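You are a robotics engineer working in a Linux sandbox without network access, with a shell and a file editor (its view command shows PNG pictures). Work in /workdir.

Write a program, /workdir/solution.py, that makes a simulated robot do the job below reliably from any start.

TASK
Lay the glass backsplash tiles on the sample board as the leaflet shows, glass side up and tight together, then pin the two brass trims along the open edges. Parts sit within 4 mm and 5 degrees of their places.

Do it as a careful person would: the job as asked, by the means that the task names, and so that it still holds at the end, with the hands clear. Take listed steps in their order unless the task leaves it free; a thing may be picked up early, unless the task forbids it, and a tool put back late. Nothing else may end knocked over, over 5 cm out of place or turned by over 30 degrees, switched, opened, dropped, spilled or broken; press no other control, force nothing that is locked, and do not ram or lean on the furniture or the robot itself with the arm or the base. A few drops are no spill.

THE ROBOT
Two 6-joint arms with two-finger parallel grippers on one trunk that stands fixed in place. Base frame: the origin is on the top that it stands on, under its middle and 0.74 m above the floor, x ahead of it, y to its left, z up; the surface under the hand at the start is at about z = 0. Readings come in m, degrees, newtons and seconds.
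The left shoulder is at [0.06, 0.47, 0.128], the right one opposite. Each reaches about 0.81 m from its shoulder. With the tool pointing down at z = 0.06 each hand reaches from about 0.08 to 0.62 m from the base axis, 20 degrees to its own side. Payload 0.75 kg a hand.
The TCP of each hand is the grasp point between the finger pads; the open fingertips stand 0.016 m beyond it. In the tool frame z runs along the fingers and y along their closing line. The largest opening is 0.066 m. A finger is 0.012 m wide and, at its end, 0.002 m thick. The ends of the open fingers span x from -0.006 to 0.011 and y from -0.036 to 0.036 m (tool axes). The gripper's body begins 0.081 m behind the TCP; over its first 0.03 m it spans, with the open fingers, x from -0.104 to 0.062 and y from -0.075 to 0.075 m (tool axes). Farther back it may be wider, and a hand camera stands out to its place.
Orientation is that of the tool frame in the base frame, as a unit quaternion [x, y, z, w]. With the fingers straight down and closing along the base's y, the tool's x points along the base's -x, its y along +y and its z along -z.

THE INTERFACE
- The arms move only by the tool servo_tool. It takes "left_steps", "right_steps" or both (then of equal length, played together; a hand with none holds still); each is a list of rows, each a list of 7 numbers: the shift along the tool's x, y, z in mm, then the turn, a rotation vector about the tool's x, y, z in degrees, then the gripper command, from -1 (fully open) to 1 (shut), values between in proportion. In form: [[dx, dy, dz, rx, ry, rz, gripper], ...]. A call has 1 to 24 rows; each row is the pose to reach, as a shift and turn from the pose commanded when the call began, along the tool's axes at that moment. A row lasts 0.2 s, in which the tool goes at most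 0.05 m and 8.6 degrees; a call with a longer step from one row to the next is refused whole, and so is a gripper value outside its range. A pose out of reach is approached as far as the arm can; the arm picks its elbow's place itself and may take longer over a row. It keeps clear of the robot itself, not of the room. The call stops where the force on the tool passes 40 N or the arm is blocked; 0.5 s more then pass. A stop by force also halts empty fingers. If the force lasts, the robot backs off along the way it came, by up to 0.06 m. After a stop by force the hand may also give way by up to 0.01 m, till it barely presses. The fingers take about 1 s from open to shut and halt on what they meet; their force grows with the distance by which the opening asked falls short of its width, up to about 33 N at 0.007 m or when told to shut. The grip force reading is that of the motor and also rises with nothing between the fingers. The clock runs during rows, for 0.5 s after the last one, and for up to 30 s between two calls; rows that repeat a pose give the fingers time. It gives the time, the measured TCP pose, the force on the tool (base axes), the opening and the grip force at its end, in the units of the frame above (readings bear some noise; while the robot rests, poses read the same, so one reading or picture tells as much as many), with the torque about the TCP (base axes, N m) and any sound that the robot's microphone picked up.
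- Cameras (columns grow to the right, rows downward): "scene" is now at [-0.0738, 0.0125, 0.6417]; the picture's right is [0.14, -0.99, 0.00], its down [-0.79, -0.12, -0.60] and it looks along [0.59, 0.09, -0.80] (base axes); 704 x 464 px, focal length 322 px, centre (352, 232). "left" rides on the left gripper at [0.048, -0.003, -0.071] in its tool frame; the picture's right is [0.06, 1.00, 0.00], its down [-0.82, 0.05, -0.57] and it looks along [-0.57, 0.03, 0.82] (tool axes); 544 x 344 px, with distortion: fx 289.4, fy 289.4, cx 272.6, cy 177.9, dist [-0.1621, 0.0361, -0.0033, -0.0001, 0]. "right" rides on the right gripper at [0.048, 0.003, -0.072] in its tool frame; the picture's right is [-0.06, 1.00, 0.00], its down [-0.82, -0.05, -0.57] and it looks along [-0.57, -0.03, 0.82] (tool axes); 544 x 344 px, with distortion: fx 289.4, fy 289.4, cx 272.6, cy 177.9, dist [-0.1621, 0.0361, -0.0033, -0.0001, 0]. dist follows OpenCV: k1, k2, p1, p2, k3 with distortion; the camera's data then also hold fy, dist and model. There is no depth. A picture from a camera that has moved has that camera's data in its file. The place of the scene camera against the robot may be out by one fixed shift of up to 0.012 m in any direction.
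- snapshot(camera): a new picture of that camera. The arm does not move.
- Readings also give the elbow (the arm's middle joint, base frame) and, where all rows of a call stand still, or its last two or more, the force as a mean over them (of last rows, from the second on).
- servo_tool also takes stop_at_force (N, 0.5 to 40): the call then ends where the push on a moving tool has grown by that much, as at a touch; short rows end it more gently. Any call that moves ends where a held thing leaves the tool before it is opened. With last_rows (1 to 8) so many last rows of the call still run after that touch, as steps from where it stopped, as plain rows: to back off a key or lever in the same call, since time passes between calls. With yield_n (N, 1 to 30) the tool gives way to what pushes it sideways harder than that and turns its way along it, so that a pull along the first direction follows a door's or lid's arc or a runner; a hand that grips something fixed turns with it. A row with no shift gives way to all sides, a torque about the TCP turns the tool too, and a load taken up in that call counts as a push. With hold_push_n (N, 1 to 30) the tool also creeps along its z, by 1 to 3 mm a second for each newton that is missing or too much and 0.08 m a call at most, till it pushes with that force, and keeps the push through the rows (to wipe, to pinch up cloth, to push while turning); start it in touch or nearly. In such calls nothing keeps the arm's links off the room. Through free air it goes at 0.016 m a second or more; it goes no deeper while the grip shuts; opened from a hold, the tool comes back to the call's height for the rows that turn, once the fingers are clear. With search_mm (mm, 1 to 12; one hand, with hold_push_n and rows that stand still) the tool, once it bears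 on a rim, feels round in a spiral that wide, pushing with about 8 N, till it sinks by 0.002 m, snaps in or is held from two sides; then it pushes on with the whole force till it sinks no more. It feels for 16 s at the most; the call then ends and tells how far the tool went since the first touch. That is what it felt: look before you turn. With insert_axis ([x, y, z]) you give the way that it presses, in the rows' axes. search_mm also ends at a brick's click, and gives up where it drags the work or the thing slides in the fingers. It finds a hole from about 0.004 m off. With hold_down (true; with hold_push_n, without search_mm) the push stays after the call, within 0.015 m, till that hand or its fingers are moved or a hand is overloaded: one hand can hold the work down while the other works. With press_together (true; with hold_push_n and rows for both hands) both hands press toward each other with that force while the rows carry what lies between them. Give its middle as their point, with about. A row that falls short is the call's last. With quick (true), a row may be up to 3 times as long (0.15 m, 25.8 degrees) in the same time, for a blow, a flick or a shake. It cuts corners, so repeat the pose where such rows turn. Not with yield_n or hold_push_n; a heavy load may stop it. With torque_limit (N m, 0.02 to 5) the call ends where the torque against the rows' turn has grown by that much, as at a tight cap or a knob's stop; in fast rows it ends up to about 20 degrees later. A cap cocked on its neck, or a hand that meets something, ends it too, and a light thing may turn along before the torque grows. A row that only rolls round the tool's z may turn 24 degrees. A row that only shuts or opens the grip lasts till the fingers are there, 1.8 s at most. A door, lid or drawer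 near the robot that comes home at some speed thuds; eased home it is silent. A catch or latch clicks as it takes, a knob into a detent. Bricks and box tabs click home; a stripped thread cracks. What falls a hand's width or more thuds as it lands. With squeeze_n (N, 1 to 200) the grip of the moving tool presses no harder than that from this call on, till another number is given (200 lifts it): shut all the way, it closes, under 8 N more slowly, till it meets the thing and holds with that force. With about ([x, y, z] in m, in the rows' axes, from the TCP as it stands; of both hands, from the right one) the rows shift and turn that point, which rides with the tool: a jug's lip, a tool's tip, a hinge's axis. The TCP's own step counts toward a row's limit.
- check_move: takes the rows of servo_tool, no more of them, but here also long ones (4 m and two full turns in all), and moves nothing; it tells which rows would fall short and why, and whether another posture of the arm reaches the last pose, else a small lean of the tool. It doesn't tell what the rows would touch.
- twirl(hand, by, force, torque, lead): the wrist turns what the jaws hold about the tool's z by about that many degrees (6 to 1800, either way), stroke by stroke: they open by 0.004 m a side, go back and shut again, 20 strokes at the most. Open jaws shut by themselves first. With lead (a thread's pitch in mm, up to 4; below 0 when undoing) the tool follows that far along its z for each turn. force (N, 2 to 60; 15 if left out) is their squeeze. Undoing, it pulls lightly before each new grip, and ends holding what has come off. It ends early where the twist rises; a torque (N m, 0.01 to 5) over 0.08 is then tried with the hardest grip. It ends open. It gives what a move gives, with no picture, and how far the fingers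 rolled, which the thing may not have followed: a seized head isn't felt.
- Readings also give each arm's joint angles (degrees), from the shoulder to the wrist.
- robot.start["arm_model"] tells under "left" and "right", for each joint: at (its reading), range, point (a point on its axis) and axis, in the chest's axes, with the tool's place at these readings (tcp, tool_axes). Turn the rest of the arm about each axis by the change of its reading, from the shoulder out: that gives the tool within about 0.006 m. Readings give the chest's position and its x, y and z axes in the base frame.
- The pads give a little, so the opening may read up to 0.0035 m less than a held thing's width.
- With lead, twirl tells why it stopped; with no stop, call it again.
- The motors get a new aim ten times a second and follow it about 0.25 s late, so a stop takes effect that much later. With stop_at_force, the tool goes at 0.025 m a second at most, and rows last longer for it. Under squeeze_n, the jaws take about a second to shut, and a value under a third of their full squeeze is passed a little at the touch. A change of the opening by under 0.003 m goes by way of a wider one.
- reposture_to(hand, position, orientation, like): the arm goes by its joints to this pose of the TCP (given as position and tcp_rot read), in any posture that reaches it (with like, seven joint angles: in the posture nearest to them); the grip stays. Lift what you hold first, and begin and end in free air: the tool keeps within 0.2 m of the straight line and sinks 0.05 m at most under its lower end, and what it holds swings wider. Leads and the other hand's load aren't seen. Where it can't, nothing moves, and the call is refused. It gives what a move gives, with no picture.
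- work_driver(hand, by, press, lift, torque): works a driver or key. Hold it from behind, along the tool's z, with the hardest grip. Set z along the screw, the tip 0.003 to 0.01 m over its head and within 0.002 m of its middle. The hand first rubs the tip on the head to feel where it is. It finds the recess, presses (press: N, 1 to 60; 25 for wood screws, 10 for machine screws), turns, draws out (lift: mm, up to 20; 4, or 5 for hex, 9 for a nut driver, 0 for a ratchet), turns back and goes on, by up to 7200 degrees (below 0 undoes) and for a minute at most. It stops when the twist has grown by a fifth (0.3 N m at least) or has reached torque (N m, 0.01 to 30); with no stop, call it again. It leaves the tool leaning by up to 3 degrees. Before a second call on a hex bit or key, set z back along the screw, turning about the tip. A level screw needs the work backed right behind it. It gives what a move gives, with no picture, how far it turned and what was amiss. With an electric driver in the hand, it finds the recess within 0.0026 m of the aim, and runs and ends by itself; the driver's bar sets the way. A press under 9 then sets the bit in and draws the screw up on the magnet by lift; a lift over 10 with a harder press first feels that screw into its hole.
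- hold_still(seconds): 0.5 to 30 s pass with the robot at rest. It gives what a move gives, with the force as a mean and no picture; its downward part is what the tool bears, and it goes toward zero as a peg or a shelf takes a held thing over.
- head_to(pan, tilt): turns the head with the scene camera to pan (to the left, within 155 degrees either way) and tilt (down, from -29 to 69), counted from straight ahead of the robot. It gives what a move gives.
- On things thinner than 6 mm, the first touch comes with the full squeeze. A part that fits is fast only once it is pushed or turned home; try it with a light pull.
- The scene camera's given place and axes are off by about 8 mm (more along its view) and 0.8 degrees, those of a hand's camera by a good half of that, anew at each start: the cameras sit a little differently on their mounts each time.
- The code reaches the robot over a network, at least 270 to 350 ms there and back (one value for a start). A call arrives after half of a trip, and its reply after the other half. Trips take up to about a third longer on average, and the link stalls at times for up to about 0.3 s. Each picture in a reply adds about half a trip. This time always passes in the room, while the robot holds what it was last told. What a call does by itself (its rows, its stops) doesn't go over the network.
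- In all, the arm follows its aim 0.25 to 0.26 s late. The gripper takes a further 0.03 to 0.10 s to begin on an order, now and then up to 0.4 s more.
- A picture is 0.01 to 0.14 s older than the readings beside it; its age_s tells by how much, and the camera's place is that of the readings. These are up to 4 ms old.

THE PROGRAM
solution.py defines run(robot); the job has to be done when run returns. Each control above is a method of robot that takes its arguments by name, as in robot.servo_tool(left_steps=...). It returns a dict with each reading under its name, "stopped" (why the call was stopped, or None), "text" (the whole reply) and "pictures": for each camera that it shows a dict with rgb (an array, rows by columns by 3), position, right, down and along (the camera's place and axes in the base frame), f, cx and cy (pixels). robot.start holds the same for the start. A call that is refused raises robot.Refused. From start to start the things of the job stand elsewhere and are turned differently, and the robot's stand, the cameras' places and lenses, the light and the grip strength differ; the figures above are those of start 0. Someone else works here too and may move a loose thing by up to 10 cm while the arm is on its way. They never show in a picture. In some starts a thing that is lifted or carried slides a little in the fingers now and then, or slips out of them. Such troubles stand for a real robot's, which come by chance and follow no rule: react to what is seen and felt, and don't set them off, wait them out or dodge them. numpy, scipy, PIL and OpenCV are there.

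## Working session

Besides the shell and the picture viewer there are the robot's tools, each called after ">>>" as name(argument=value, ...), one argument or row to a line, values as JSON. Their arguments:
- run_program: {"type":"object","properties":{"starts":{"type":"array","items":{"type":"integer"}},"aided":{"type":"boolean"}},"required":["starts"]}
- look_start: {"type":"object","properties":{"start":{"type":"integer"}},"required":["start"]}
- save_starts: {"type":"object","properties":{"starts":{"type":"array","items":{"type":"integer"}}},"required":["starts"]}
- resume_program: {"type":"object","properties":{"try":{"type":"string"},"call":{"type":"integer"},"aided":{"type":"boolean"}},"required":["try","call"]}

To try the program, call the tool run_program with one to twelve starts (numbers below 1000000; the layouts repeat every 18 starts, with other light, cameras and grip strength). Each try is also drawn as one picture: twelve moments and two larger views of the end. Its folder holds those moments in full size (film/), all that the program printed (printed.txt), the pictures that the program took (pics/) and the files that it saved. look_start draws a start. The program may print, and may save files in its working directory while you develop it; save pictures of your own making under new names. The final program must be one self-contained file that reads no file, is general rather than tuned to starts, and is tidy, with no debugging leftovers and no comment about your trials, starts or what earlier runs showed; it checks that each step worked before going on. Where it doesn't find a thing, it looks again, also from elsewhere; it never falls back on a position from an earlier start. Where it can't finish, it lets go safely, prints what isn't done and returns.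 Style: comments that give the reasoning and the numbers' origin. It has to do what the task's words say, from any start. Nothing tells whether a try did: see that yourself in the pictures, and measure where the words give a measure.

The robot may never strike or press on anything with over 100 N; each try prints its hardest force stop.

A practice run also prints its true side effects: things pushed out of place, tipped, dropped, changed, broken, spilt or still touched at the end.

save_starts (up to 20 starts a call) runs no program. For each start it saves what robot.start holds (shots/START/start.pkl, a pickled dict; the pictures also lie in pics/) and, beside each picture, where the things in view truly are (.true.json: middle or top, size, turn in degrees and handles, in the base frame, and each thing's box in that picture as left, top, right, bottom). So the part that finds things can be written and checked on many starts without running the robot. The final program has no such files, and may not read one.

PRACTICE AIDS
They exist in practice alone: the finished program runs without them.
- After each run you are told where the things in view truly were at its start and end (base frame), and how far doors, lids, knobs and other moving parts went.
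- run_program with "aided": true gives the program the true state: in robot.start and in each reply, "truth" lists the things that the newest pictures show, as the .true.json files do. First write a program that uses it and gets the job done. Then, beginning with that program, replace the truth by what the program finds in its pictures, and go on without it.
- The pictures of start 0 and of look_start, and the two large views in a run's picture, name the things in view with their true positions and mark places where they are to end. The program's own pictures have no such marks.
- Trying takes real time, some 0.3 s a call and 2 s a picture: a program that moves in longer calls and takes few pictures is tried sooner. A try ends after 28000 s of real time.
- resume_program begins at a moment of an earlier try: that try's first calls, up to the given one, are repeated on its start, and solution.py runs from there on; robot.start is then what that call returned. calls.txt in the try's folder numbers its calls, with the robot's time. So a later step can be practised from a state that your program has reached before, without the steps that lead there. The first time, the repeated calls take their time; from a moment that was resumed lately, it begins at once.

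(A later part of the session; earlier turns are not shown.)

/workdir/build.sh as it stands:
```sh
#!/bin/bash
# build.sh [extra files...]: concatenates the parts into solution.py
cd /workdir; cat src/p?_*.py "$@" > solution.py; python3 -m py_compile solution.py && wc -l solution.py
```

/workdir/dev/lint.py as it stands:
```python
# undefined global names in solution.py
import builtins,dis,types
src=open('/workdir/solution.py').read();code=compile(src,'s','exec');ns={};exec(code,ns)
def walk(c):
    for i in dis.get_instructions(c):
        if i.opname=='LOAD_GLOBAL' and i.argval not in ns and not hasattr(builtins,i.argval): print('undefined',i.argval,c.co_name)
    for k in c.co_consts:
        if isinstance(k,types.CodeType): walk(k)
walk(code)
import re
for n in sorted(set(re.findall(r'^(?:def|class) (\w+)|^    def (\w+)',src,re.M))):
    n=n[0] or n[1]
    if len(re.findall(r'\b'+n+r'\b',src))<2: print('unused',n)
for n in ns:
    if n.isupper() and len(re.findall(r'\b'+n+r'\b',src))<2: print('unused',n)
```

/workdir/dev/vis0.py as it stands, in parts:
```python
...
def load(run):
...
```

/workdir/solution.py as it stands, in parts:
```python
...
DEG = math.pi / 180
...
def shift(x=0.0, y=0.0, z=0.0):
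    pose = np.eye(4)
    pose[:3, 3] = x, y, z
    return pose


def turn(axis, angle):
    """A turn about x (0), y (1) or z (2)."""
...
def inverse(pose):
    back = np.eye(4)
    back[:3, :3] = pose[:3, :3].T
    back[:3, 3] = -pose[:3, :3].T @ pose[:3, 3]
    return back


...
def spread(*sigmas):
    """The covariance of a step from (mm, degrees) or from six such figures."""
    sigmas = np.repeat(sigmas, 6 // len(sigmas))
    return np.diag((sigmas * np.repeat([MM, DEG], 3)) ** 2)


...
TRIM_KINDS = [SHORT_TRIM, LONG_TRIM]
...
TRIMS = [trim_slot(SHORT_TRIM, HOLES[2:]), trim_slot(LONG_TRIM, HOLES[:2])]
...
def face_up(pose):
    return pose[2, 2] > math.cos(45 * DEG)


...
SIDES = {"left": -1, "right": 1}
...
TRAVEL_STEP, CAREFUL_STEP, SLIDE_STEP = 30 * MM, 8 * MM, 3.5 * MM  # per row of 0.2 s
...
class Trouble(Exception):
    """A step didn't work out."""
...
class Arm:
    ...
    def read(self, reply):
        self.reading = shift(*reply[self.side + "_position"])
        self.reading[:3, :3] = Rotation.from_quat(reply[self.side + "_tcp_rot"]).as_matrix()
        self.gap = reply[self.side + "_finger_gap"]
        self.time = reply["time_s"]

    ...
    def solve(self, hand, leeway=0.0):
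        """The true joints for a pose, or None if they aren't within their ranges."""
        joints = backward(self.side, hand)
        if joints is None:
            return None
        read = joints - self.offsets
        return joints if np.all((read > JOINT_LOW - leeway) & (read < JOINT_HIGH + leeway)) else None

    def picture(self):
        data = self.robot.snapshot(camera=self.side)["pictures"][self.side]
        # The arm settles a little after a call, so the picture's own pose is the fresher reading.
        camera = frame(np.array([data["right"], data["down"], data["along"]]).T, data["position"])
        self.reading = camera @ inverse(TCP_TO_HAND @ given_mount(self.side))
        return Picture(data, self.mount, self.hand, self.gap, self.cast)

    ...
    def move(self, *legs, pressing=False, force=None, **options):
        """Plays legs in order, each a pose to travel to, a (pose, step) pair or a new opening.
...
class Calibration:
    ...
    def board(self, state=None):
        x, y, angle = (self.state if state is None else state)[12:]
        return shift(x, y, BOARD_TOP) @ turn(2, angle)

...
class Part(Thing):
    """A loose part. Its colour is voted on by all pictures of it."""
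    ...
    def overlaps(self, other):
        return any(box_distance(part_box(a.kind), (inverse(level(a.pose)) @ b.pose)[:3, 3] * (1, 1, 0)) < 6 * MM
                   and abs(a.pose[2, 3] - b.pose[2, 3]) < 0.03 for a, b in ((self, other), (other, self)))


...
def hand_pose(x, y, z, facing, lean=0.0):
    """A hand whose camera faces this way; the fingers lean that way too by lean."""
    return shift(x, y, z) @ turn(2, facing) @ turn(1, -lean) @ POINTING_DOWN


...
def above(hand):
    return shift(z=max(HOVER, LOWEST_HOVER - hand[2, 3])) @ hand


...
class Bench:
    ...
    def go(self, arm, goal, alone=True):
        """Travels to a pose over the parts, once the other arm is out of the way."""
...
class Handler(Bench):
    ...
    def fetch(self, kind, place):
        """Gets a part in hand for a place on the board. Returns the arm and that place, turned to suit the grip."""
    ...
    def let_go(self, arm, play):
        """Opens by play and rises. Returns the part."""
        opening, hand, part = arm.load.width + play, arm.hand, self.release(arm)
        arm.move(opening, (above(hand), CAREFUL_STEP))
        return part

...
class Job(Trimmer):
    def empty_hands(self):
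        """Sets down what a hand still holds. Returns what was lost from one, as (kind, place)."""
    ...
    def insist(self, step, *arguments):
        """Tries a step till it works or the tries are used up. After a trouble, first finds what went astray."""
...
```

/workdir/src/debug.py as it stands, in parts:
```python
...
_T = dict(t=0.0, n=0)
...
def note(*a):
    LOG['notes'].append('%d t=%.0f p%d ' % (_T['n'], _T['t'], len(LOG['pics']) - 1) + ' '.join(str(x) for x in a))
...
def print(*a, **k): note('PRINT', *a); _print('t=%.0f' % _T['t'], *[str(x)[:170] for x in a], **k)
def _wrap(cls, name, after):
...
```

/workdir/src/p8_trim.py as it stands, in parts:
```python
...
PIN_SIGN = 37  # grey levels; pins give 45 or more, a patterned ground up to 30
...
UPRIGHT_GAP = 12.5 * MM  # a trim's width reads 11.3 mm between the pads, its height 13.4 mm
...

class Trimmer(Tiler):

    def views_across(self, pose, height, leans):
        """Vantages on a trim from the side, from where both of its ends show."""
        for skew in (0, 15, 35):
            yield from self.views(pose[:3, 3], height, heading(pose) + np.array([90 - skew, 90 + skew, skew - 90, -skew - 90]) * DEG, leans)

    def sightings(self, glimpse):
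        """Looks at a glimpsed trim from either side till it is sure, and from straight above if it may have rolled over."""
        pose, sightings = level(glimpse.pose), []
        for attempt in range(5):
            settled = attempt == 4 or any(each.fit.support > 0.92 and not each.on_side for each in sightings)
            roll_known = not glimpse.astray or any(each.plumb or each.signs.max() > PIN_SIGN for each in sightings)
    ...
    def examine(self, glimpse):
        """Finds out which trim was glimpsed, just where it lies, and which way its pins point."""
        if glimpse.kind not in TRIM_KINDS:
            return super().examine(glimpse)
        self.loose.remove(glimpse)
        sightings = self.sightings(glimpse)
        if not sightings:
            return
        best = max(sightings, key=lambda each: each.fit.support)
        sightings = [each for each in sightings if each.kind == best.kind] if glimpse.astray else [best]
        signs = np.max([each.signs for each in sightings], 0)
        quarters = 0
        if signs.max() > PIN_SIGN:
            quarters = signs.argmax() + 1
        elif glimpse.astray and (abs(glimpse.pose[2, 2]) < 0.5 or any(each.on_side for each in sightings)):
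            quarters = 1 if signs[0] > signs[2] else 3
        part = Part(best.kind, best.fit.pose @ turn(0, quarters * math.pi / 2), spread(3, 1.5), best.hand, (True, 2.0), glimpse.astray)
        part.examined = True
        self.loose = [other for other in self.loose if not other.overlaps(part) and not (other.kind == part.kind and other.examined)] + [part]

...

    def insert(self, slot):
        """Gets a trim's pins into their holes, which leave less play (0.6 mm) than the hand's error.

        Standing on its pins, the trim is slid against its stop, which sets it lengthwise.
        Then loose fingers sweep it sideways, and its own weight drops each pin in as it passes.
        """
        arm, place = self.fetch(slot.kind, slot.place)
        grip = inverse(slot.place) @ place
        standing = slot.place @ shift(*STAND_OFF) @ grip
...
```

```bash
cd /workdir; export OMP_NUM_THREADS=1; cat > dev/x_side.py <<'E'
# drops each trim over the board, and lets fetch get it upright again; the short one is examined blind at first
MAX_CALLS, MAX_CPU = 450, 500
def _tilt(kind): return [(t['tilt'], round(t['centre'][2] * 1e3)) for t in _T['truth'] if t['name'] == kind.name]
_sight0 = sight_trim
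def sight_trim(*a):
    s = _sight0(*a)
    note('sight %.2f' % s.fit.support, 'plumb' * bool(s.plumb), 'side' * bool(s.on_side), s.signs)
    return s._replace(on_side=False, signs=s.signs * (0.1, 1, 0.1)) if _T.get('blind') else s
def _said(j, r, g):
    if g.kind in TRIM_KINDS and g.astray:
        print(' ex', [(p.kind.name[:5], round(math.acos(p.pose[2, 2]) / DEG), round(p.pose[2, 3] * 1e3), 'true', _tilt(p.kind)) for p in j.loose[-1:] if p.kind in TRIM_KINDS and p.examined], 'blind' * bool(_T.get('blind')))
_wrap(Job, 'examine', _said)
def _drop(self, slot, y):
    arm, place = self.fetch(slot.kind, slot.place)
    place = place.copy(); place[:2, 3] = y
    goal = above(self.board.pose @ place @ inverse(arm.load.hold))
    self.go(arm, goal); arm.move(goal @ turn(0, 22 * DEG)); arm.move(0.04); arm.move(goal); print('dropped', slot.kind.name)
def _check(self, slot):
    arm, _ = self.fetch(slot.kind, slot.place); arm.picture(); print('HELD', slot.kind.name, _tilt(slot.kind), 'gap %.1f' % (arm.gap * 1e3))
def _work(self):
    self.insist(self.calibrate); self.insist(self.survey)
    for slot, y in zip(TRIMS, ((0.04, 0.0), (0.01, -0.03))):
        self.insist(_drop, self, slot, y)
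        _T['blind'] = slot is TRIMS[0]
        self.insist(_check, self, slot)
        _T['blind'] = False
        if slot is TRIMS[0]:
            arm = next(a for a in self.arms if a.load); hand = hand_pose(0.2, -0.2 * SIDES[arm.side], 0.08, math.pi / 2 * SIDES[arm.side])
            self.go(arm, hand); arm.move((shift(z=-0.064) @ hand, CAREFUL_STEP), pressing=True); self.let_go(arm, 0.012).examined = True
    self.empty_hands()
Job.work = _work
Job.finish = lambda self: None
E
./build.sh; python3 dev/lint.py; cp solution.py old/solution_040_candidate.py; ./build.sh src/debug.py dev/x_side.py
```

```text
2544 solution.py
2729 solution.py
```

>>> run_program(
  starts=[1,3,5,8,13,15],
  aided=true,
)

```text
start 1: the program ran to its end; ended at 879 s after 450 calls; force stops 0; side effects: none; picture: runs/040_start1/film.png
truly, at the start (base frame, m): sample board middle [0.313, 0.116, 0.017], turned -94.0 degrees; green tile middle [0.453, 0.571, 0.026], turned -77.0 degrees; green tile middle [0.375, 0.553, 0.026], turned -77.0 degrees; green half tile middle [0.403, 0.436, 0.026], turned -77.0 degrees; white half tile middle [0.325, 0.418, 0.026], turned -77.0 degrees; white tile middle [0.297, 0.535, 0.026], turned -77.0 degrees; teal half tile middle [0.48, 0.455, 0.026], turned -77.0 degrees; short brass trim middle [0.283, -0.242, 0.028], turned -2.0 degrees; long brass trim middle [0.226, -0.336, 0.012], turned -179.0 degrees; round vase middle [0.6, -0.51, 0.095], turned 110.0 degrees; tile board middle [0.356, 0.502, 0.011], turned -77.0 degrees; trim board middle [0.285, -0.192, 0.015], turned -92.0 degrees; leaflet middle [0.584, 0.095, 0.133], turned -84.0 degrees
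truly, at the end (base frame, m): sample board middle [0.313, 0.116, 0.017], turned -94.0 degrees; blue mosaic strip middle [0.267, -0.139, 0.026], turned -92.0 degrees; blue mosaic strip middle [0.322, -0.141, 0.026], turned -92.0 degrees; white tile middle [0.387, -0.141, 0.026], turned -92.0 degrees; short brass trim middle [0.323, 0.093, 0.026], turned 159.0 degrees; long brass trim middle [0.226, -0.336, 0.012], turned -179.0 degrees; leaflet middle [0.584, 0.095, 0.133], turned -84.0 degrees; trim board middle [0.285, -0.192, 0.015], turned -92.0 degrees; round vase middle [0.6, -0.51, 0.095], turned 110.0 degrees; tile board middle [0.356, 0.502, 0.011], turned -77.0 degrees
't reach [0.3 0.1 0.1]
t=296  ex [('short', 2, 36, 'true', [(0, 32)])] 
t=310 Trouble: the right arm can't reach [0.3 0.1 0.1]
t=324  ex [('short', 2, 36, 'true', [(0, 32)])] 
t=364 dropped short brass trim
t=392  ex [('short', 1, 24, 'true', [(90, 26)])] blind
t=412 Trouble: the fingers shut to 0 mm on the short brass trim
t=439  ex [('short', 0, 26, 'true', [(90, 26)])] blind
t=453 Trouble: the fingers shut to 0 mm on the short brass trim
t=485  ex [('short', 1, 24, 'true', [(90, 26)])] blind
t=517  ex [('short', 3, 25, 'true', [(90, 26)])] blind
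t=541 Trouble: the fingers shut to 0 mm on the short brass trim
t=574  ex [('short', 3, 24, 'true', [(90, 26)])] blind
t=596 Trouble: the fingers shut to 0 mm on the short brass trim
t=639  ex [('short', 1, 26, 'true', [(90, 26)])] blind
t=657 Trouble: the fingers shut to 0 mm on the short brass trim
t=691  ex [('short', 1, 26, 'true', [(90, 26)])] blind
t=725  ex [('short', 1, 25, 'true', [(90, 26)])] blind
t=746 Trouble: the fingers shut to 0 mm on the short brass trim
t=786  ex [('short', 4, 26, 'true', [(90, 26)])] blind
t=823  ex [('short', 1, 24, 'true', [(90, 26)])] blind
t=841 Trouble: the fingers shut to 0 mm on the short brass trim
t=868  ex [('short', 10, 29, 'true', [(90, 26)])] blind
gap %.1f' % (arm.gap * 1e3))
             ~~~~~~~~~~^^^^^^^^^^^^^^^^^^^^^^^
  File "solution.py", line 2005, in fetch
    if self.pick(arm, part, inverse(part.pose) @ (self.room.eased(arm, hand) if part.raised else hand)):
       ~~~~~~~~~^^^^^^^^^^^^^^^^^^^^^^^^^^^^^^^^^^^^^^^^^^^^^^^^^^^^^^^^^^^^^^^^^^^^^^^^^^^^^^^^^^^^^^^
  File "solution.py", line 2596, in _w
    r = f(self, *a, **k)
  File "solution.py", line 2383, in pick
    picked = super().pick(arm, part, grip)
  File "solution.py", line 2092, in pick
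    arm.move(0.0, pressing=True)
    ~~~~~~~~^^^^^^^^^^^^^^^^^^^^
  File "solution.py", line 914, in move
    stopped = self.play(rows, **options)
  File "solution.py", line 2686, in _play
    before = self.joints - self.offsets; r = _play0(self, rows, **o)
                                             ~~~~~~^^^^^^^^^^^^^^^^^
  File "solution.py", line 978, in play
    reply = self.robot.servo_tool(**self._steps(chunk), **options)
  File "solution.py", line 2563, in call
    if _T['own'] > MAX_CALLS or _tm.process_time() > MAX_CPU: raise RuntimeError('watchdog')
                                                              ^^^^^^^^^^^^^^^^^^^^^^^^^^^^^^
RuntimeError: watchdog

calls 450 pics 165 sim s 878.6 cpu 41

start 3: the program ran to its end; ended at 877 s after 450 calls; force stops 0; side effects: none; picture: runs/040_start3/film.png
truly, at the start (base frame, m): sample board middle [0.315, 0.076, 0.017], turned -166.0 degrees; green tile middle [0.459, 0.433, 0.026], turned -93.0 degrees; green tile middle [0.379, 0.437, 0.026], turned -93.0 degrees; green half tile middle [0.373, 0.318, 0.026], turned -93.0 degrees; blue mosaic strip middle [0.37, -0.204, 0.026], turned -96.0 degrees; blue mosaic strip middle [0.424, -0.21, 0.026], turned -96.0 degrees; white half tile middle [0.293, 0.322, 0.026], turned -93.0 degrees; white tile middle [0.489, -0.214, 0.026], turned -96.0 degrees; white tile middle [0.299, 0.441, 0.026], turned -93.0 degrees; green tile middle [0.305, -0.194, 0.026], turned -96.0 degrees; teal tile middle [0.219, 0.445, 0.026], turned -93.0 degrees; teal half tile middle [0.453, 0.314, 0.026], turned -93.0 degrees; short brass trim middle [0.271, -0.303, 0.021], turned 162.0 degrees; long brass trim middle [0.333, -0.417, 0.012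], turned -2.0 degrees; trim board middle [0.384, -0.258, 0.015], turned -96.0 degrees; tile board middle [0.347, 0.394, 0.011], turned -93.0 degrees
truly, at the end (base frame, m): sample board middle [0.315, 0.076, 0.017], turned -166.0 degrees; blue mosaic strip middle [0.37, -0.204, 0.026], turned -96.0 degrees; blue mosaic strip middle [0.424, -0.21, 0.026], turned -96.0 degrees; white tile middle [0.489, -0.214, 0.026], turned -96.0 degrees; green tile middle [0.305, -0.194, 0.026], turned -96.0 degrees; short brass trim middle [0.286, 0.106, 0.026], turned -81.0 degrees; long brass trim middle [0.333, -0.417, 0.012], turned -2.0 degrees; trim board middle [0.384, -0.258, 0.015], turned -96.0 degrees; tile board middle [0.347, 0.394, 0.011], turned -93.0 degrees; leaflet middle [0.66, 0.144, 0.133], turned -84.0 degrees; round vase middle [0.65, -0.56, 0.095], turned 110.0 degrees
3 Trouble: the fingers shut to 0 mm on the short brass trim
t=258  ex [('short', 1, 24, 'true', [(90, 26)])] blind
t=291  ex [('short', 1, 24, 'true', [(90, 26)])] blind
t=303 Trouble: the fingers shut to 0 mm on the short brass trim
t=328  ex [('short', 1, 23, 'true', [(90, 26)])] blind
t=349 Trouble: the fingers shut to 0 mm on the short brass trim
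t=374  ex [('short', 1, 25, 'true', [(90, 26)])] blind
t=393 Trouble: the fingers shut to 0 mm on the short brass trim
t=425  ex [('short', 0, 25, 'true', [(90, 26)])] blind
t=468  ex [('short', 1, 25, 'true', [(90, 26)])] blind
t=480 Trouble: the fingers shut to 0 mm on the short brass trim
t=532  ex [('short', 2, 25, 'true', [(90, 26)])] blind
t=547 Trouble: the fingers shut to 0 mm on the short brass trim
t=578  ex [('short', 2, 26, 'true', [(90, 26)])] blind
t=593 Trouble: the fingers shut to 0 mm on the short brass trim
t=629  ex [] blind
t=749 Trouble: the fingers shut to 0 mm on the short brass trim
t=777  ex [('short', 13, 32, 'true', [(90, 26)])] blind
t=820  ex [('short', 2, 25, 'true', [(90, 26)])] blind
t=835 Trouble: the fingers shut to 0 mm on the short brass trim
t=859  ex [('short', 1, 24, 'true', [(90, 26)])] blind
t=875 Trouble: the fingers shut to 0 mm on the short brass trim
n.py", line 2596, in _w
    r = f(self, *a, **k)
  File "solution.py", line 1895, in look_for
    self.locate_board()
    ~~~~~~~~~~~~~~~~~^^
  File "solution.py", line 2596, in _w
    r = f(self, *a, **k)
  File "solution.py", line 1755, in locate_board
    picture = self.look(arm, hand)
  File "solution.py", line 1727, in look
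    self.go(arm, hand)
    ~~~~~~~^^^^^^^^^^^
  File "solution.py", line 1685, in go
    arm.rise(LOWEST_HOVER)
    ~~~~~~~~^^^^^^^^^^^^^^
  File "solution.py", line 930, in rise
    self.move((goal, CAREFUL_STEP))
    ~~~~~~~~~^^^^^^^^^^^^^^^^^^^^^^
  File "solution.py", line 914, in move
    stopped = self.play(rows, **options)
  File "solution.py", line 2686, in _play
    before = self.joints - self.offsets; r = _play0(self, rows, **o)
                                             ~~~~~~^^^^^^^^^^^^^^^^^
  File "solution.py", line 978, in play
    reply = self.robot.servo_tool(**self._steps(chunk), **options)
  File "solution.py", line 2563, in call
    if _T['own'] > MAX_CALLS or _tm.process_time() > MAX_CPU: raise RuntimeError('watchdog')
                                                              ^^^^^^^^^^^^^^^^^^^^^^^^^^^^^^
RuntimeError: watchdog

calls 450 pics 182 sim s 876.4 cpu 57

start 5: the program ran to its end; ended at 892 s after 403 calls; force stops 0; side effects: tiles side trim is still touched; picture: runs/040_start5/film.png
truly, at the start (base frame, m): sample board middle [0.35, 0.096, 0.017], turned -86.0 degrees; green tile middle [0.502, 0.522, 0.026], turned -100.0 degrees; green tile middle [0.423, 0.536, 0.026], turned -100.0 degrees; green half tile middle [0.403, 0.418, 0.026], turned -100.0 degrees; blue mosaic strip middle [0.299, -0.212, 0.026], turned -95.0 degrees; blue mosaic strip middle [0.354, -0.217, 0.026], turned -95.0 degrees; white half tile middle [0.324, 0.431, 0.026], turned -100.0 degrees; white tile middle [0.419, -0.219, 0.026], turned -95.0 degrees; white tile middle [0.344, 0.55, 0.026], turned -100.0 degrees; green tile middle [0.234, -0.204, 0.026], turned -95.0 degrees; teal tile middle [0.265, 0.563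, 0.026], turned -100.0 degrees; teal half tile middle [0.481, 0.404, 0.026], turned -100.0 degrees; short brass trim middle [0.31, -0.316, 0.028], turned -5.0 degrees; long brass trim middle [0.156, -0.139, 0.012], turned 76.0 degrees; trim board middle [0.315, -0.266, 0.015], turned -95.0 degrees; tile board middle [0.386, 0.497, 0.011], turned -100.0 degrees
truly, at the end (base frame, m): sample board middle [0.35, 0.096, 0.017], turned -86.0 degrees; green tile middle [0.502, 0.522, 0.026], turned -100.0 degrees; green tile middle [0.423, 0.536, 0.026], turned -100.0 degrees; green half tile middle [0.403, 0.418, 0.026], turned -100.0 degrees; blue mosaic strip middle [0.299, -0.212, 0.026], turned -95.0 degrees; blue mosaic strip middle [0.354, -0.217, 0.026], turned -95.0 degrees; white half tile middle [0.324, 0.431, 0.026], turned -100.0 degrees; white tile middle [0.419, -0.219, 0.026], turned -95.0 degrees; white tile middle [0.344, 0.55, 0.026], turned -100.0 degrees; green tile middle [0.234, -0.204, 0.026], turned -95.0 degrees; teal tile middle [0.265, 0.563, 0.026], turned -100.0 degrees; teal half tile middle [0.481, 0.404, 0.026], turned -100.0 degrees; short brass trim middle [0.285, 0.017, 0.069], turned 64.0 degrees; long brass trim middle [0.156, -0.139, 0.012], turned 76.0 degrees; tile board middle [0.386, 0.497, 0.011], turned -100.0 degrees; trim board middle [0.315, -0.266, 0.015], turned -95.0 degrees
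t=143 Trouble: the right arm can't reach [0.4 0.1 0.1]
t=182  ex [('short', 0, 34, 'true', [(0, 32)])] 
t=201 Trouble: the right arm can't reach [0.4 0.1 0.1]
t=238  ex [('short', 0, 34, 'true', [(0, 32)])] 
t=258 Trouble: the right arm can't reach [0.4 0.1 0.1]
t=294  ex [('short', 0, 35, 'true', [(0, 32)])] 
t=313 Trouble: the right arm can't reach [0.4 0.1 0.1]
t=350  ex [('short', 0, 36, 'true', [(0, 32)])] 
t=372 Trouble: the right arm can't reach [0.4 0.1 0.1]
t=409  ex [('short', 0, 36, 'true', [(0, 32)])] 
t=428 Trouble: the right arm can't reach [0.4 0.1 0.1]
t=465  ex [('short', 1, 36, 'true', [(0, 32)])] 
t=484 Trouble: the right arm can't reach [0.4 0.1 0.1]
t=521  ex [('short', 1, 36, 'true', [(0, 32)])] 
t=543 Trouble: the right arm can't reach [0.4 0.1 0.1]
t=580  ex [('short', 1, 36, 'true', [(0, 32)])] 
t=602 Trouble: the right arm can't reach [0.4 0.1 0.1]
t=639  ex [('short', 0, 35, 'true', [(0, 32)])] 
t=660 Trouble: the right arm can't reach [0.4 0.1 0.1]
t=697  ex [('short', 0, 35, 'true', [(0, 32)])] 
t=719 Trouble: the right arm can't reach [0.4 0.1 0.1]
t=756  ex [('short', 0, 36, 'true', [(0, 32)])] 
t=775 Trouble: the right arm can't reach [0.4 0.1 0.1]
t=812  ex [('short', 1, 36, 'true', [(0, 32)])] 
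t=833 Trouble: the right arm can't reach [0.4 0.1 0.1]
t=870  ex [('short', 1, 36, 'true', [(0, 32)])] 
t=892 Trouble: the right arm can't reach [0.4 0.1 0.1]
t=892 Stopped, because the right arm can't reach [0.4 0.1 0.1]. Not in place: green tile, green tile, green half tile, blue mosaic strip, blue mosaic strip, white half tile, white tile, white tile, green tile, teal tile, teal half tile, short brass
calls 403 pics 139 sim s 891.5 cpu 28

start 8: the program ran to its end; ended at 874 s after 450 calls; force stops 0; side effects: none; picture: runs/040_start8/film.png
truly, at the start (base frame, m): sample board middle [0.33, -0.065, 0.017], turned -90.0 degrees; green tile middle [0.437, 0.334, 0.026], turned -105.0 degrees; green tile middle [0.36, 0.355, 0.026], turned -105.0 degrees; green half tile middle [0.328, 0.24, 0.026], turned -105.0 degrees; blue mosaic strip middle [0.375, -0.331, 0.026], turned -92.0 degrees; white tile middle [0.44, -0.33, 0.026], turned -92.0 degrees; white tile middle [0.282, 0.377, 0.026], turned -105.0 degrees; green tile middle [0.255, -0.323, 0.026], turned -92.0 degrees; teal tile middle [0.205, 0.398, 0.026], turned -105.0 degrees; teal half tile middle [0.405, 0.218, 0.026], turned -105.0 degrees; short brass trim middle [0.336, -0.431, 0.028], turned -2.0 degrees; long brass trim middle [0.268, -0.514, 0.019], turned 25.0 degrees; trim board middle [0.338, -0.381, 0.015], turned -92.0 degrees; leaflet middle [0.62, -0.04, 0.133], turned -90.0 degrees; tile board middle [0.319, 0.32, 0.011], turned -105.0 degrees; round vase middle [0.6, -0.66, 0.095], turned 110.0 degrees
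truly, at the end (base frame, m): sample board middle [0.33, -0.065, 0.017], turned -90.0 degrees; green tile middle [0.437, 0.334, 0.026], turned -105.0 degrees; green tile middle [0.36, 0.355, 0.026], turned -105.0 degrees; green half tile middle [0.328, 0.24, 0.026], turned -105.0 degrees; blue mosaic strip middle [0.32, -0.329, 0.026], turned -92.0 degrees; blue mosaic strip middle [0.375, -0.331, 0.026], turned -92.0 degrees; white half tile middle [0.25, 0.261, 0.026], turned -105.0 degrees; white tile middle [0.44, -0.33, 0.026], turned -92.0 degrees; white tile middle [0.282, 0.377, 0.026], turned -105.0 degrees; green tile middle [0.255, -0.323, 0.026], turned -92.0 degrees; teal tile middle [0.205, 0.398, 0.026], turned -105.0 degrees; teal half tile middle [0.405, 0.218, 0.026], turned -105.0 degrees; short brass trim middle [0.325, -0.146, 0.026], turned -1.0 degrees; long brass trim middle [0.268, -0.514, 0.019], turned 25.0 degrees; tile board middle [0.319, 0.32, 0.011], turned -105.0 degrees; trim board middle [0.338, -0.381, 0.015], turned -92.0 degrees
 on the short brass trim
t=354  ex [('short', 2, 25, 'true', [(90, 26)])] blind
t=366 Trouble: the fingers shut to 0 mm on the short brass trim
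t=404  ex [('short', 2, 25, 'true', [(90, 26)])] blind
t=416 Trouble: the fingers shut to 0 mm on the short brass trim
t=449  ex [('short', 2, 22, 'true', [(90, 26)])] blind
t=489  ex [('short', 0, 26, 'true', [(90, 26)])] blind
t=507 Trouble: the fingers shut to 0 mm on the short brass trim
t=530  ex [('short', 3, 25, 'true', [(90, 26)])] blind
t=543 Trouble: the fingers shut to 0 mm on the short brass trim
t=566  ex [('short', 2, 21, 'true', [(90, 26)])] blind
t=578 Trouble: the fingers shut to 0 mm on the short brass trim
t=602  ex [('short', 4, 26, 'true', [(90, 26)])] blind
t=648  ex [('short', 6, 25, 'true', [(90, 26)])] blind
t=662 Trouble: the fingers shut to 0 mm on the short brass trim
t=699  ex [('short', 2, 25, 'true', [(90, 26)])] blind
t=716 Trouble: the fingers shut to 0 mm on the short brass trim
t=740  ex [('short', 3, 25, 'true', [(90, 26)])] blind
t=752 Trouble: the fingers shut to 0 mm on the short brass trim
t=788  ex [('short', 3, 25, 'true', [(90, 26)])] blind
t=803 Trouble: the fingers shut to 0 mm on the short brass trim
t=826  ex [('short', 4, 26, 'true', [(90, 26)])] blind
3, in search
    if enough():
       ~~~~~~^^
  File "solution.py", line 1872, in found
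    self.examine(max(glimpses, key=lambda part: (part.astray, part.kind == kind, part.rank)))
    ~~~~~~~~~~~~^^^^^^^^^^^^^^^^^^^^^^^^^^^^^^^^^^^^^^^^^^^^^^^^^^^^^^^^^^^^^^^^^^^^^^^^^^^^^
  File "solution.py", line 2596, in _w
    r = f(self, *a, **k)
  File "solution.py", line 2596, in _w
    r = f(self, *a, **k)
  File "solution.py", line 2366, in examine
    sightings = self.sightings(glimpse)
  File "solution.py", line 2343, in sightings
    picture = self.look(*views[0 if settled else attempt % len(views)])
  File "solution.py", line 1728, in look
    return arm.picture()
           ~~~~~~~~~~~^^
  File "solution.py", line 2573, in _pic
    p = _pic0(self); p.index = len(LOG['pics'])
  File "solution.py", line 859, in picture
    data = self.robot.snapshot(camera=self.side)["pictures"][self.side]
           ~~~~~~~~~~~~~~~~~~~^^^^^^^^^^^^^^^^^^
  File "solution.py", line 2563, in call
    if _T['own'] > MAX_CALLS or _tm.process_time() > MAX_CPU: raise RuntimeError('watchdog')
                                                              ^^^^^^^^^^^^^^^^^^^^^^^^^^^^^^
RuntimeError: watchdog

calls 450 pics 175 sim s 873.8 cpu 48

start 13: the program ran to its end; ended at 942 s after 450 calls; force stops 0; side effects: tiles front trim is still touched; picture: runs/040_start13/film.png
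truly, at the start (base frame, m): sample board middle [0.288, 0.045, 0.017], turned 88.0 degrees; green tile middle [0.451, 0.469, 0.026], turned -96.0 degrees; green tile middle [0.371, 0.477, 0.026], turned -96.0 degrees; green half tile middle [0.36, 0.358, 0.026], turned -96.0 degrees; blue mosaic strip middle [0.293, -0.233, 0.026], turned -81.0 degrees; blue mosaic strip middle [0.348, -0.225, 0.026], turned -81.0 degrees; white half tile middle [0.28, 0.365, 0.026], turned -96.0 degrees; white tile middle [0.412, -0.212, 0.026], turned -81.0 degrees; white tile middle [0.292, 0.485, 0.026], turned -96.0 degrees; teal half tile middle [0.439, 0.35, 0.026], turned -96.0 degrees; short brass trim middle [0.342, -0.461, 0.012], turned 153.0 degrees; long brass trim middle [0.336, -0.38, 0.028], turned 9.0 degrees; trim board middle [0.321, -0.281, 0.015], turned -81.0 degrees; tile board middle [0.337, 0.435, 0.011], turned -96.0 degrees; leaflet middle [0.623, 0.043, 0.133], turned -93.0 degrees
truly, at the end (base frame, m): sample board middle [0.288, 0.045, 0.017], turned 88.0 degrees; blue mosaic strip middle [0.295, -0.233, 0.026], turned -80.0 degrees; blue mosaic strip middle [0.349, -0.225, 0.026], turned -80.0 degrees; white tile middle [0.412, -0.212, 0.026], turned -81.0 degrees; green tile middle [0.229, -0.24, 0.026], turned -81.0 degrees; short brass trim middle [0.198, 0.197, 0.023], turned 90.0 degrees; long brass trim middle [0.211, 0.089, 0.071], turned 88.0 degrees; trim board middle [0.321, -0.281, 0.015], turned -81.0 degrees; round vase middle [0.6, -0.56, 0.095], turned 110.0 degrees; candelabra stand middle [0.225, 0.06, -0.177], turned -90.0 degrees; tile board middle [0.337, 0.435, 0.011], turned -96.0 degrees; leaflet middle [0.623,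 0.043, 0.133], turned -93.0 degrees; scroll arm middle [0.225, 0.338, -0.231], turned -90.0 degrees; scroll arm middle [0.125, 0.338, -0.231], turned -90.0 degrees
2)])] 
t=196 dropped short brass trim
t=224  ex [('short', 2, 26, 'true', [(90, 26)])] blind
t=242 Trouble: the fingers shut to 0 mm on the short brass trim
t=272  ex [('short', 1, 25, 'true', [(90, 26)])] blind
t=305  ex [('short', 1, 25, 'true', [(90, 26)])] blind
t=325 Trouble: the fingers shut to 0 mm on the short brass trim
t=360  ex [('short', 1, 25, 'true', [(90, 26)])] blind
t=378 Trouble: the fingers shut to 0 mm on the short brass trim
t=420  ex [('short', 1, 26, 'true', [(90, 26)])] blind
t=439 Trouble: the fingers shut to 0 mm on the short brass trim
t=473  ex [('short', 1, 25, 'true', [(90, 26)])] blind
t=492 Trouble: the fingers shut to 0 mm on the short brass trim
t=516  ex [('short', 1, 26, 'true', [(90, 26)])] blind
t=555  ex [('short', 178, 27, 'true', [(180, 32)])] blind
t=630  ex [('short', 1, 38, 'true', [(0, 32)])] blind
t=655 HELD short brass trim [(2, 69)] gap 11.0
t=694 Trouble: the right arm stopped in row 10 (right hand): the held thing left the tool; the commanded pose is now the measured one
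t=728  ex [('long ', 90, 7, 'true', [(90, 6)])] 
t=798  ex [('long ', 1, 36, 'true', [(0, 32)])] 
t=821 dropped long brass trim
t=854  ex [('long ', 90, 27, 'true', [(90, 26)])] 
t=927  ex [('long ', 2, 36, 'true', [(0, 32)])] 
Traceback (most recent call last):
  File "solution.py", line 2679, in run
    try: _run(_Spy(robot))
         ~~~~^^^^^^^^^^^^^
  File "solution.py", line 2541, in run
    job.work()
    ~~~~~~~~^^
  File "solution.py", line 2722, in _work
    self.insist(_check, self, slot)
    ~~~~~~~~~~~^^^^^^^^^^^^^^^^^^^^
  File "solution.py", line 2596, in _w
    r = f(self, *a, **k)
  File "solution.py", line 2509, in insist
    return step(*arguments)
  File "solution.py", line 2716, in _check
    arm, _ = self.fetch(slot.kind, slot.place); arm.picture(); print('HELD', slot.kind.name, _tilt(slot.kind), 'gap %.1f' % (arm.gap * 1e3))
                                                ~~~~~~~~~~~^^
  File "solution.py", line 2573, in _pic
    p = _pic0(self); p.index = len(LOG['pics'])
  File "solution.py", line 859, in picture
    data = self.robot.snapshot(camera=self.side)["pictures"][self.side]
           ~~~~~~~~~~~~~~~~~~~^^^^^^^^^^^^^^^^^^
  File "solution.py", line 2563, in call
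    if _T['own'] > MAX_CALLS or _tm.process_time() > MAX_CPU: raise RuntimeError('watchdog')
                                                              ^^^^^^^^^^^^^^^^^^^^^^^^^^^^^^
RuntimeError: watchdog

calls 450 pics 160 sim s 941.8 cpu 40

start 15: the program ran to its end; ended at 852 s after 450 calls; force stops 0; side effects: none; picture: runs/040_start15/film.png
truly, at the start (base frame, m): sample board middle [0.371, 0.106, 0.017], turned 90.0 degrees; green tile middle [0.573, 0.51, 0.026], turned -90.0 degrees; green tile middle [0.493, 0.51, 0.026], turned -90.0 degrees; green half tile middle [0.493, 0.39, 0.026], turned -90.0 degrees; blue mosaic strip middle [0.373, -0.188, 0.026], turned -94.0 degrees; blue mosaic strip middle [0.428, -0.192, 0.026], turned -94.0 degrees; white half tile middle [0.413, 0.391, 0.026], turned -90.0 degrees; white tile middle [0.493, -0.194, 0.026], turned -94.0 degrees; white tile middle [0.413, 0.511, 0.026], turned -90.0 degrees; green tile middle [0.309, -0.18, 0.026], turned -94.0 degrees; teal tile middle [0.333, 0.511, 0.026], turned -90.0 degrees; teal half tile middle [0.573, 0.39, 0.026], turned -90.0 degrees; short brass trim middle [0.386, -0.291, 0.028], turned -4.0 degrees; long brass trim middle [0.408, -0.414, 0.014], turned -160.0 degrees; trim board middle [0.389, -0.242, 0.015], turned -94.0 degrees; leaflet middle [0.67, 0.11, 0.133], turned -90.0 degrees
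truly, at the end (base frame, m): sample board middle [0.371, 0.106, 0.017], turned 90.0 degrees; green tile middle [0.573, 0.51, 0.026], turned -90.0 degrees; green tile middle [0.493, 0.51, 0.026], turned -90.0 degrees; green half tile middle [0.493, 0.39, 0.026], turned -90.0 degrees; blue mosaic strip middle [0.373, -0.188, 0.026], turned -94.0 degrees; blue mosaic strip middle [0.428, -0.192, 0.026], turned -94.0 degrees; white half tile middle [0.413, 0.391, 0.026], turned -90.0 degrees; white tile middle [0.493, -0.194, 0.026], turned -94.0 degrees; white tile middle [0.413, 0.511, 0.026], turned -90.0 degrees; green tile middle [0.309, -0.18, 0.026], turned -94.0 degrees; teal tile middle [0.333, 0.511, 0.026], turned -90.0 degrees; teal half tile middle [0.573, 0.39, 0.026], turned -90.0 degrees; short brass trim middle [0.382, 0.169, 0.026], turned 161.0 degrees; long brass trim middle [0.408, -0.414, 0.014], turned -160.0 degrees; tile board middle [0.463, 0.466, 0.011], turned -90.0 degrees; trim board middle [0.389, -0.242, 0.015], turned -94.0 degrees
 on the short brass trim
t=392  ex [('short', 1, 27, 'true', [(90, 26)])] blind
t=406 Trouble: the fingers shut to 0 mm on the short brass trim
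t=429  ex [('short', 2, 42, 'true', [(90, 26)])] blind
t=443 Trouble: the fingers shut to 0 mm on the short brass trim
t=465  ex [('short', 2, 42, 'true', [(90, 26)])] blind
t=477 Trouble: the fingers shut to 0 mm on the short brass trim
t=500  ex [('short', 1, 26, 'true', [(90, 26)])] blind
t=532  ex [('short', 1, 25, 'true', [(90, 26)])] blind
t=545 Trouble: the fingers shut to 0 mm on the short brass trim
t=570  ex [('short', 4, 41, 'true', [(90, 26)])] blind
t=584 Trouble: the fingers shut to 0 mm on the short brass trim
t=607  ex [('short', 6, 27, 'true', [(90, 26)])] blind
t=620 Trouble: the fingers shut to 0 mm on the short brass trim
t=644  ex [('short', 8, 25, 'true', [(90, 26)])] blind
t=689  ex [('short', 3, 25, 'true', [(90, 26)])] blind
t=702 Trouble: the fingers shut to 0 mm on the short brass trim
t=740  ex [('short', 1, 26, 'true', [(90, 26)])] blind
t=755 Trouble: the fingers shut to 0 mm on the short brass trim
t=780  ex [('short', 1, 25, 'true', [(90, 26)])] blind
t=815  ex [('short', 0, 26, 'true', [(90, 26)])] blind
t=829 Trouble: the fingers shut to 0 mm on the short brass trim
3, in search
    if enough():
       ~~~~~~^^
  File "solution.py", line 1872, in found
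    self.examine(max(glimpses, key=lambda part: (part.astray, part.kind == kind, part.rank)))
    ~~~~~~~~~~~~^^^^^^^^^^^^^^^^^^^^^^^^^^^^^^^^^^^^^^^^^^^^^^^^^^^^^^^^^^^^^^^^^^^^^^^^^^^^^
  File "solution.py", line 2596, in _w
    r = f(self, *a, **k)
  File "solution.py", line 2596, in _w
    r = f(self, *a, **k)
  File "solution.py", line 2366, in examine
    sightings = self.sightings(glimpse)
  File "solution.py", line 2343, in sightings
    picture = self.look(*views[0 if settled else attempt % len(views)])
  File "solution.py", line 1728, in look
    return arm.picture()
           ~~~~~~~~~~~^^
  File "solution.py", line 2573, in _pic
    p = _pic0(self); p.index = len(LOG['pics'])
  File "solution.py", line 859, in picture
    data = self.robot.snapshot(camera=self.side)["pictures"][self.side]
           ~~~~~~~~~~~~~~~~~~~^^^^^^^^^^^^^^^^^^
  File "solution.py", line 2563, in call
    if _T['own'] > MAX_CALLS or _tm.process_time() > MAX_CPU: raise RuntimeError('watchdog')
                                                              ^^^^^^^^^^^^^^^^^^^^^^^^^^^^^^
RuntimeError: watchdog

calls 450 pics 177 sim s 851.5 cpu 46
```

```bash
cd /workdir; export OMP_NUM_THREADS=1; python3 - <<'E'
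p='/workdir/src/p8_trim.py';s=open(p).read()
a=s.index('        quarters = 0\n');b=s.index('    def insert(self, slot):')
s=s[:a]+'''        doubtful = self.misgripped == best.kind and not any(each.plumb for each in sightings)
        quarters, self.misgripped = 0, None
        if signs.max() > PIN_SIGN:
            quarters = signs.argmax() + 1
        elif glimpse.astray and (doubtful or any(each.on_side for each in sightings)):
            quarters = 1 if signs[0] > signs[2] else 3
        part = Part(best.kind, best.fit.pose @ turn(0, quarters * math.pi / 2), spread(3, 1.5), best.hand, (True, 2.0), glimpse.astray)
        part.examined = True
        self.loose = [other for other in self.loose if not other.overlaps(part) and not (other.kind == part.kind and other.examined)] + [part]

    def pick(self, arm, part, grip):
        """A fallen trim that only seems upright feels too wide, or looks so much nearer that the fingers shut over it."""
        if part.kind not in TRIM_KINDS or not part.astray:
            return super().pick(arm, part, grip)
        try:
            picked = super().pick(arm, part, grip)
            if picked and face_up(part.pose) and arm.gap > UPRIGHT_GAP:
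                arm.load.hold = arm.load.hold @ turn(0, math.pi / 2)
                raise Trouble(f"the {part.kind.name} lies on its side")
        except Trouble:
            part.examined = False
            self.misgripped = part.kind if arm.load and face_up(part.pose) else None
            raise
        return picked

'''+s[b:]
s=s.replace('''class Trimmer(Tiler):

''','''class Trimmer(Tiler):

    misgripped = None  # the kind of a trim that didn't feel upright at the last grip

''')
open(p,'w').write(s)
p='/workdir/dev/x_side.py';s=open(p).read()
s=s.replace("450, 500","340, 500").replace("s._replace(on_side=False,","s._replace(on_side=False, plumb=False,")
a=s.index("def _drop(");b=s.index("def _check(")
s=s[:a]+'''def _drop(self, slot, y):
    arm, place = self.fetch(slot.kind, slot.place)
    for share in (0.5, 0.3, 0.1, 0):
        goal = above(self.board.pose @ shift(*-share * place[:2, 3]) @ place @ inverse(arm.load.hold))
        rolls = [r for r in (turn(0, 22 * DEG), turn(0, -22 * DEG)) if arm.solve(goal @ r) is not None]
        if arm.solve(goal) is not None and rolls: break
    self.go(arm, goal); arm.move(goal @ (rolls + [np.eye(4)])[0]); arm.move(0.04); arm.move(goal); print('dropped', slot.kind.name)
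'''+s[b:]
s=s.replace("_T['blind'] = slot is TRIMS[0]","_T['blind'] = slot is TRIMS[1]")
open(p,'w').write(s)
E
./build.sh; python3 dev/lint.py; cp solution.py old/solution_041_candidate.py; timeout 200 python3 dev/tside3.py 1 | grep roll/; ./build.sh src/debug.py dev/x_side.py
```

```text
2554 solution.py
[568, 571, 573] ['long brass trim [365.57  63.64  13.5    0.     0.    90.37] roll/pitch [-91.   3.] rank [1. 2.] ex True']
[594, 597, 599, 603] ['long brass trim [356.55  78.9   38.72   0.     0.    88.49] roll/pitch [90.  2.] rank [1. 2.] ex True']
[617] ['long brass trim [351.93  79.94  33.53   0.     0.    92.73] roll/pitch [85.  0.] rank [1. 2.] ex True']
[633, 636, 639, 642] ['long brass trim [350.08  83.78  37.09   0.     0.    92.62] roll/pitch [88. -0.] rank [1. 2.] ex True']
[663, 660] ['long brass trim [349.94  79.51  37.41   0.     0.    91.89] roll/pitch [90.  1.] rank [1. 2.] ex True']
[674, 678, 680, 683] ['long brass trim [328.18  85.15  39.2    0.     0.    90.05] roll/pitch [90. -2.] rank [1. 2.] ex True']
[699] ['long brass trim [328.6   83.72  38.25   0.     0.    90.47] roll/pitch [100.  -1.] rank [1. 2.] ex True']
[723, 726] ['long brass trim [328.7   80.99  38.22   0.     0.    89.81] roll/pitch [100.   0.] rank [1. 2.] ex True']
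[744, 747] ['long brass trim [326.05  82.95  32.43   0.     0.    89.08] roll/pitch [95.  2.] rank [1. 2.] ex True']
2741 solution.py
```

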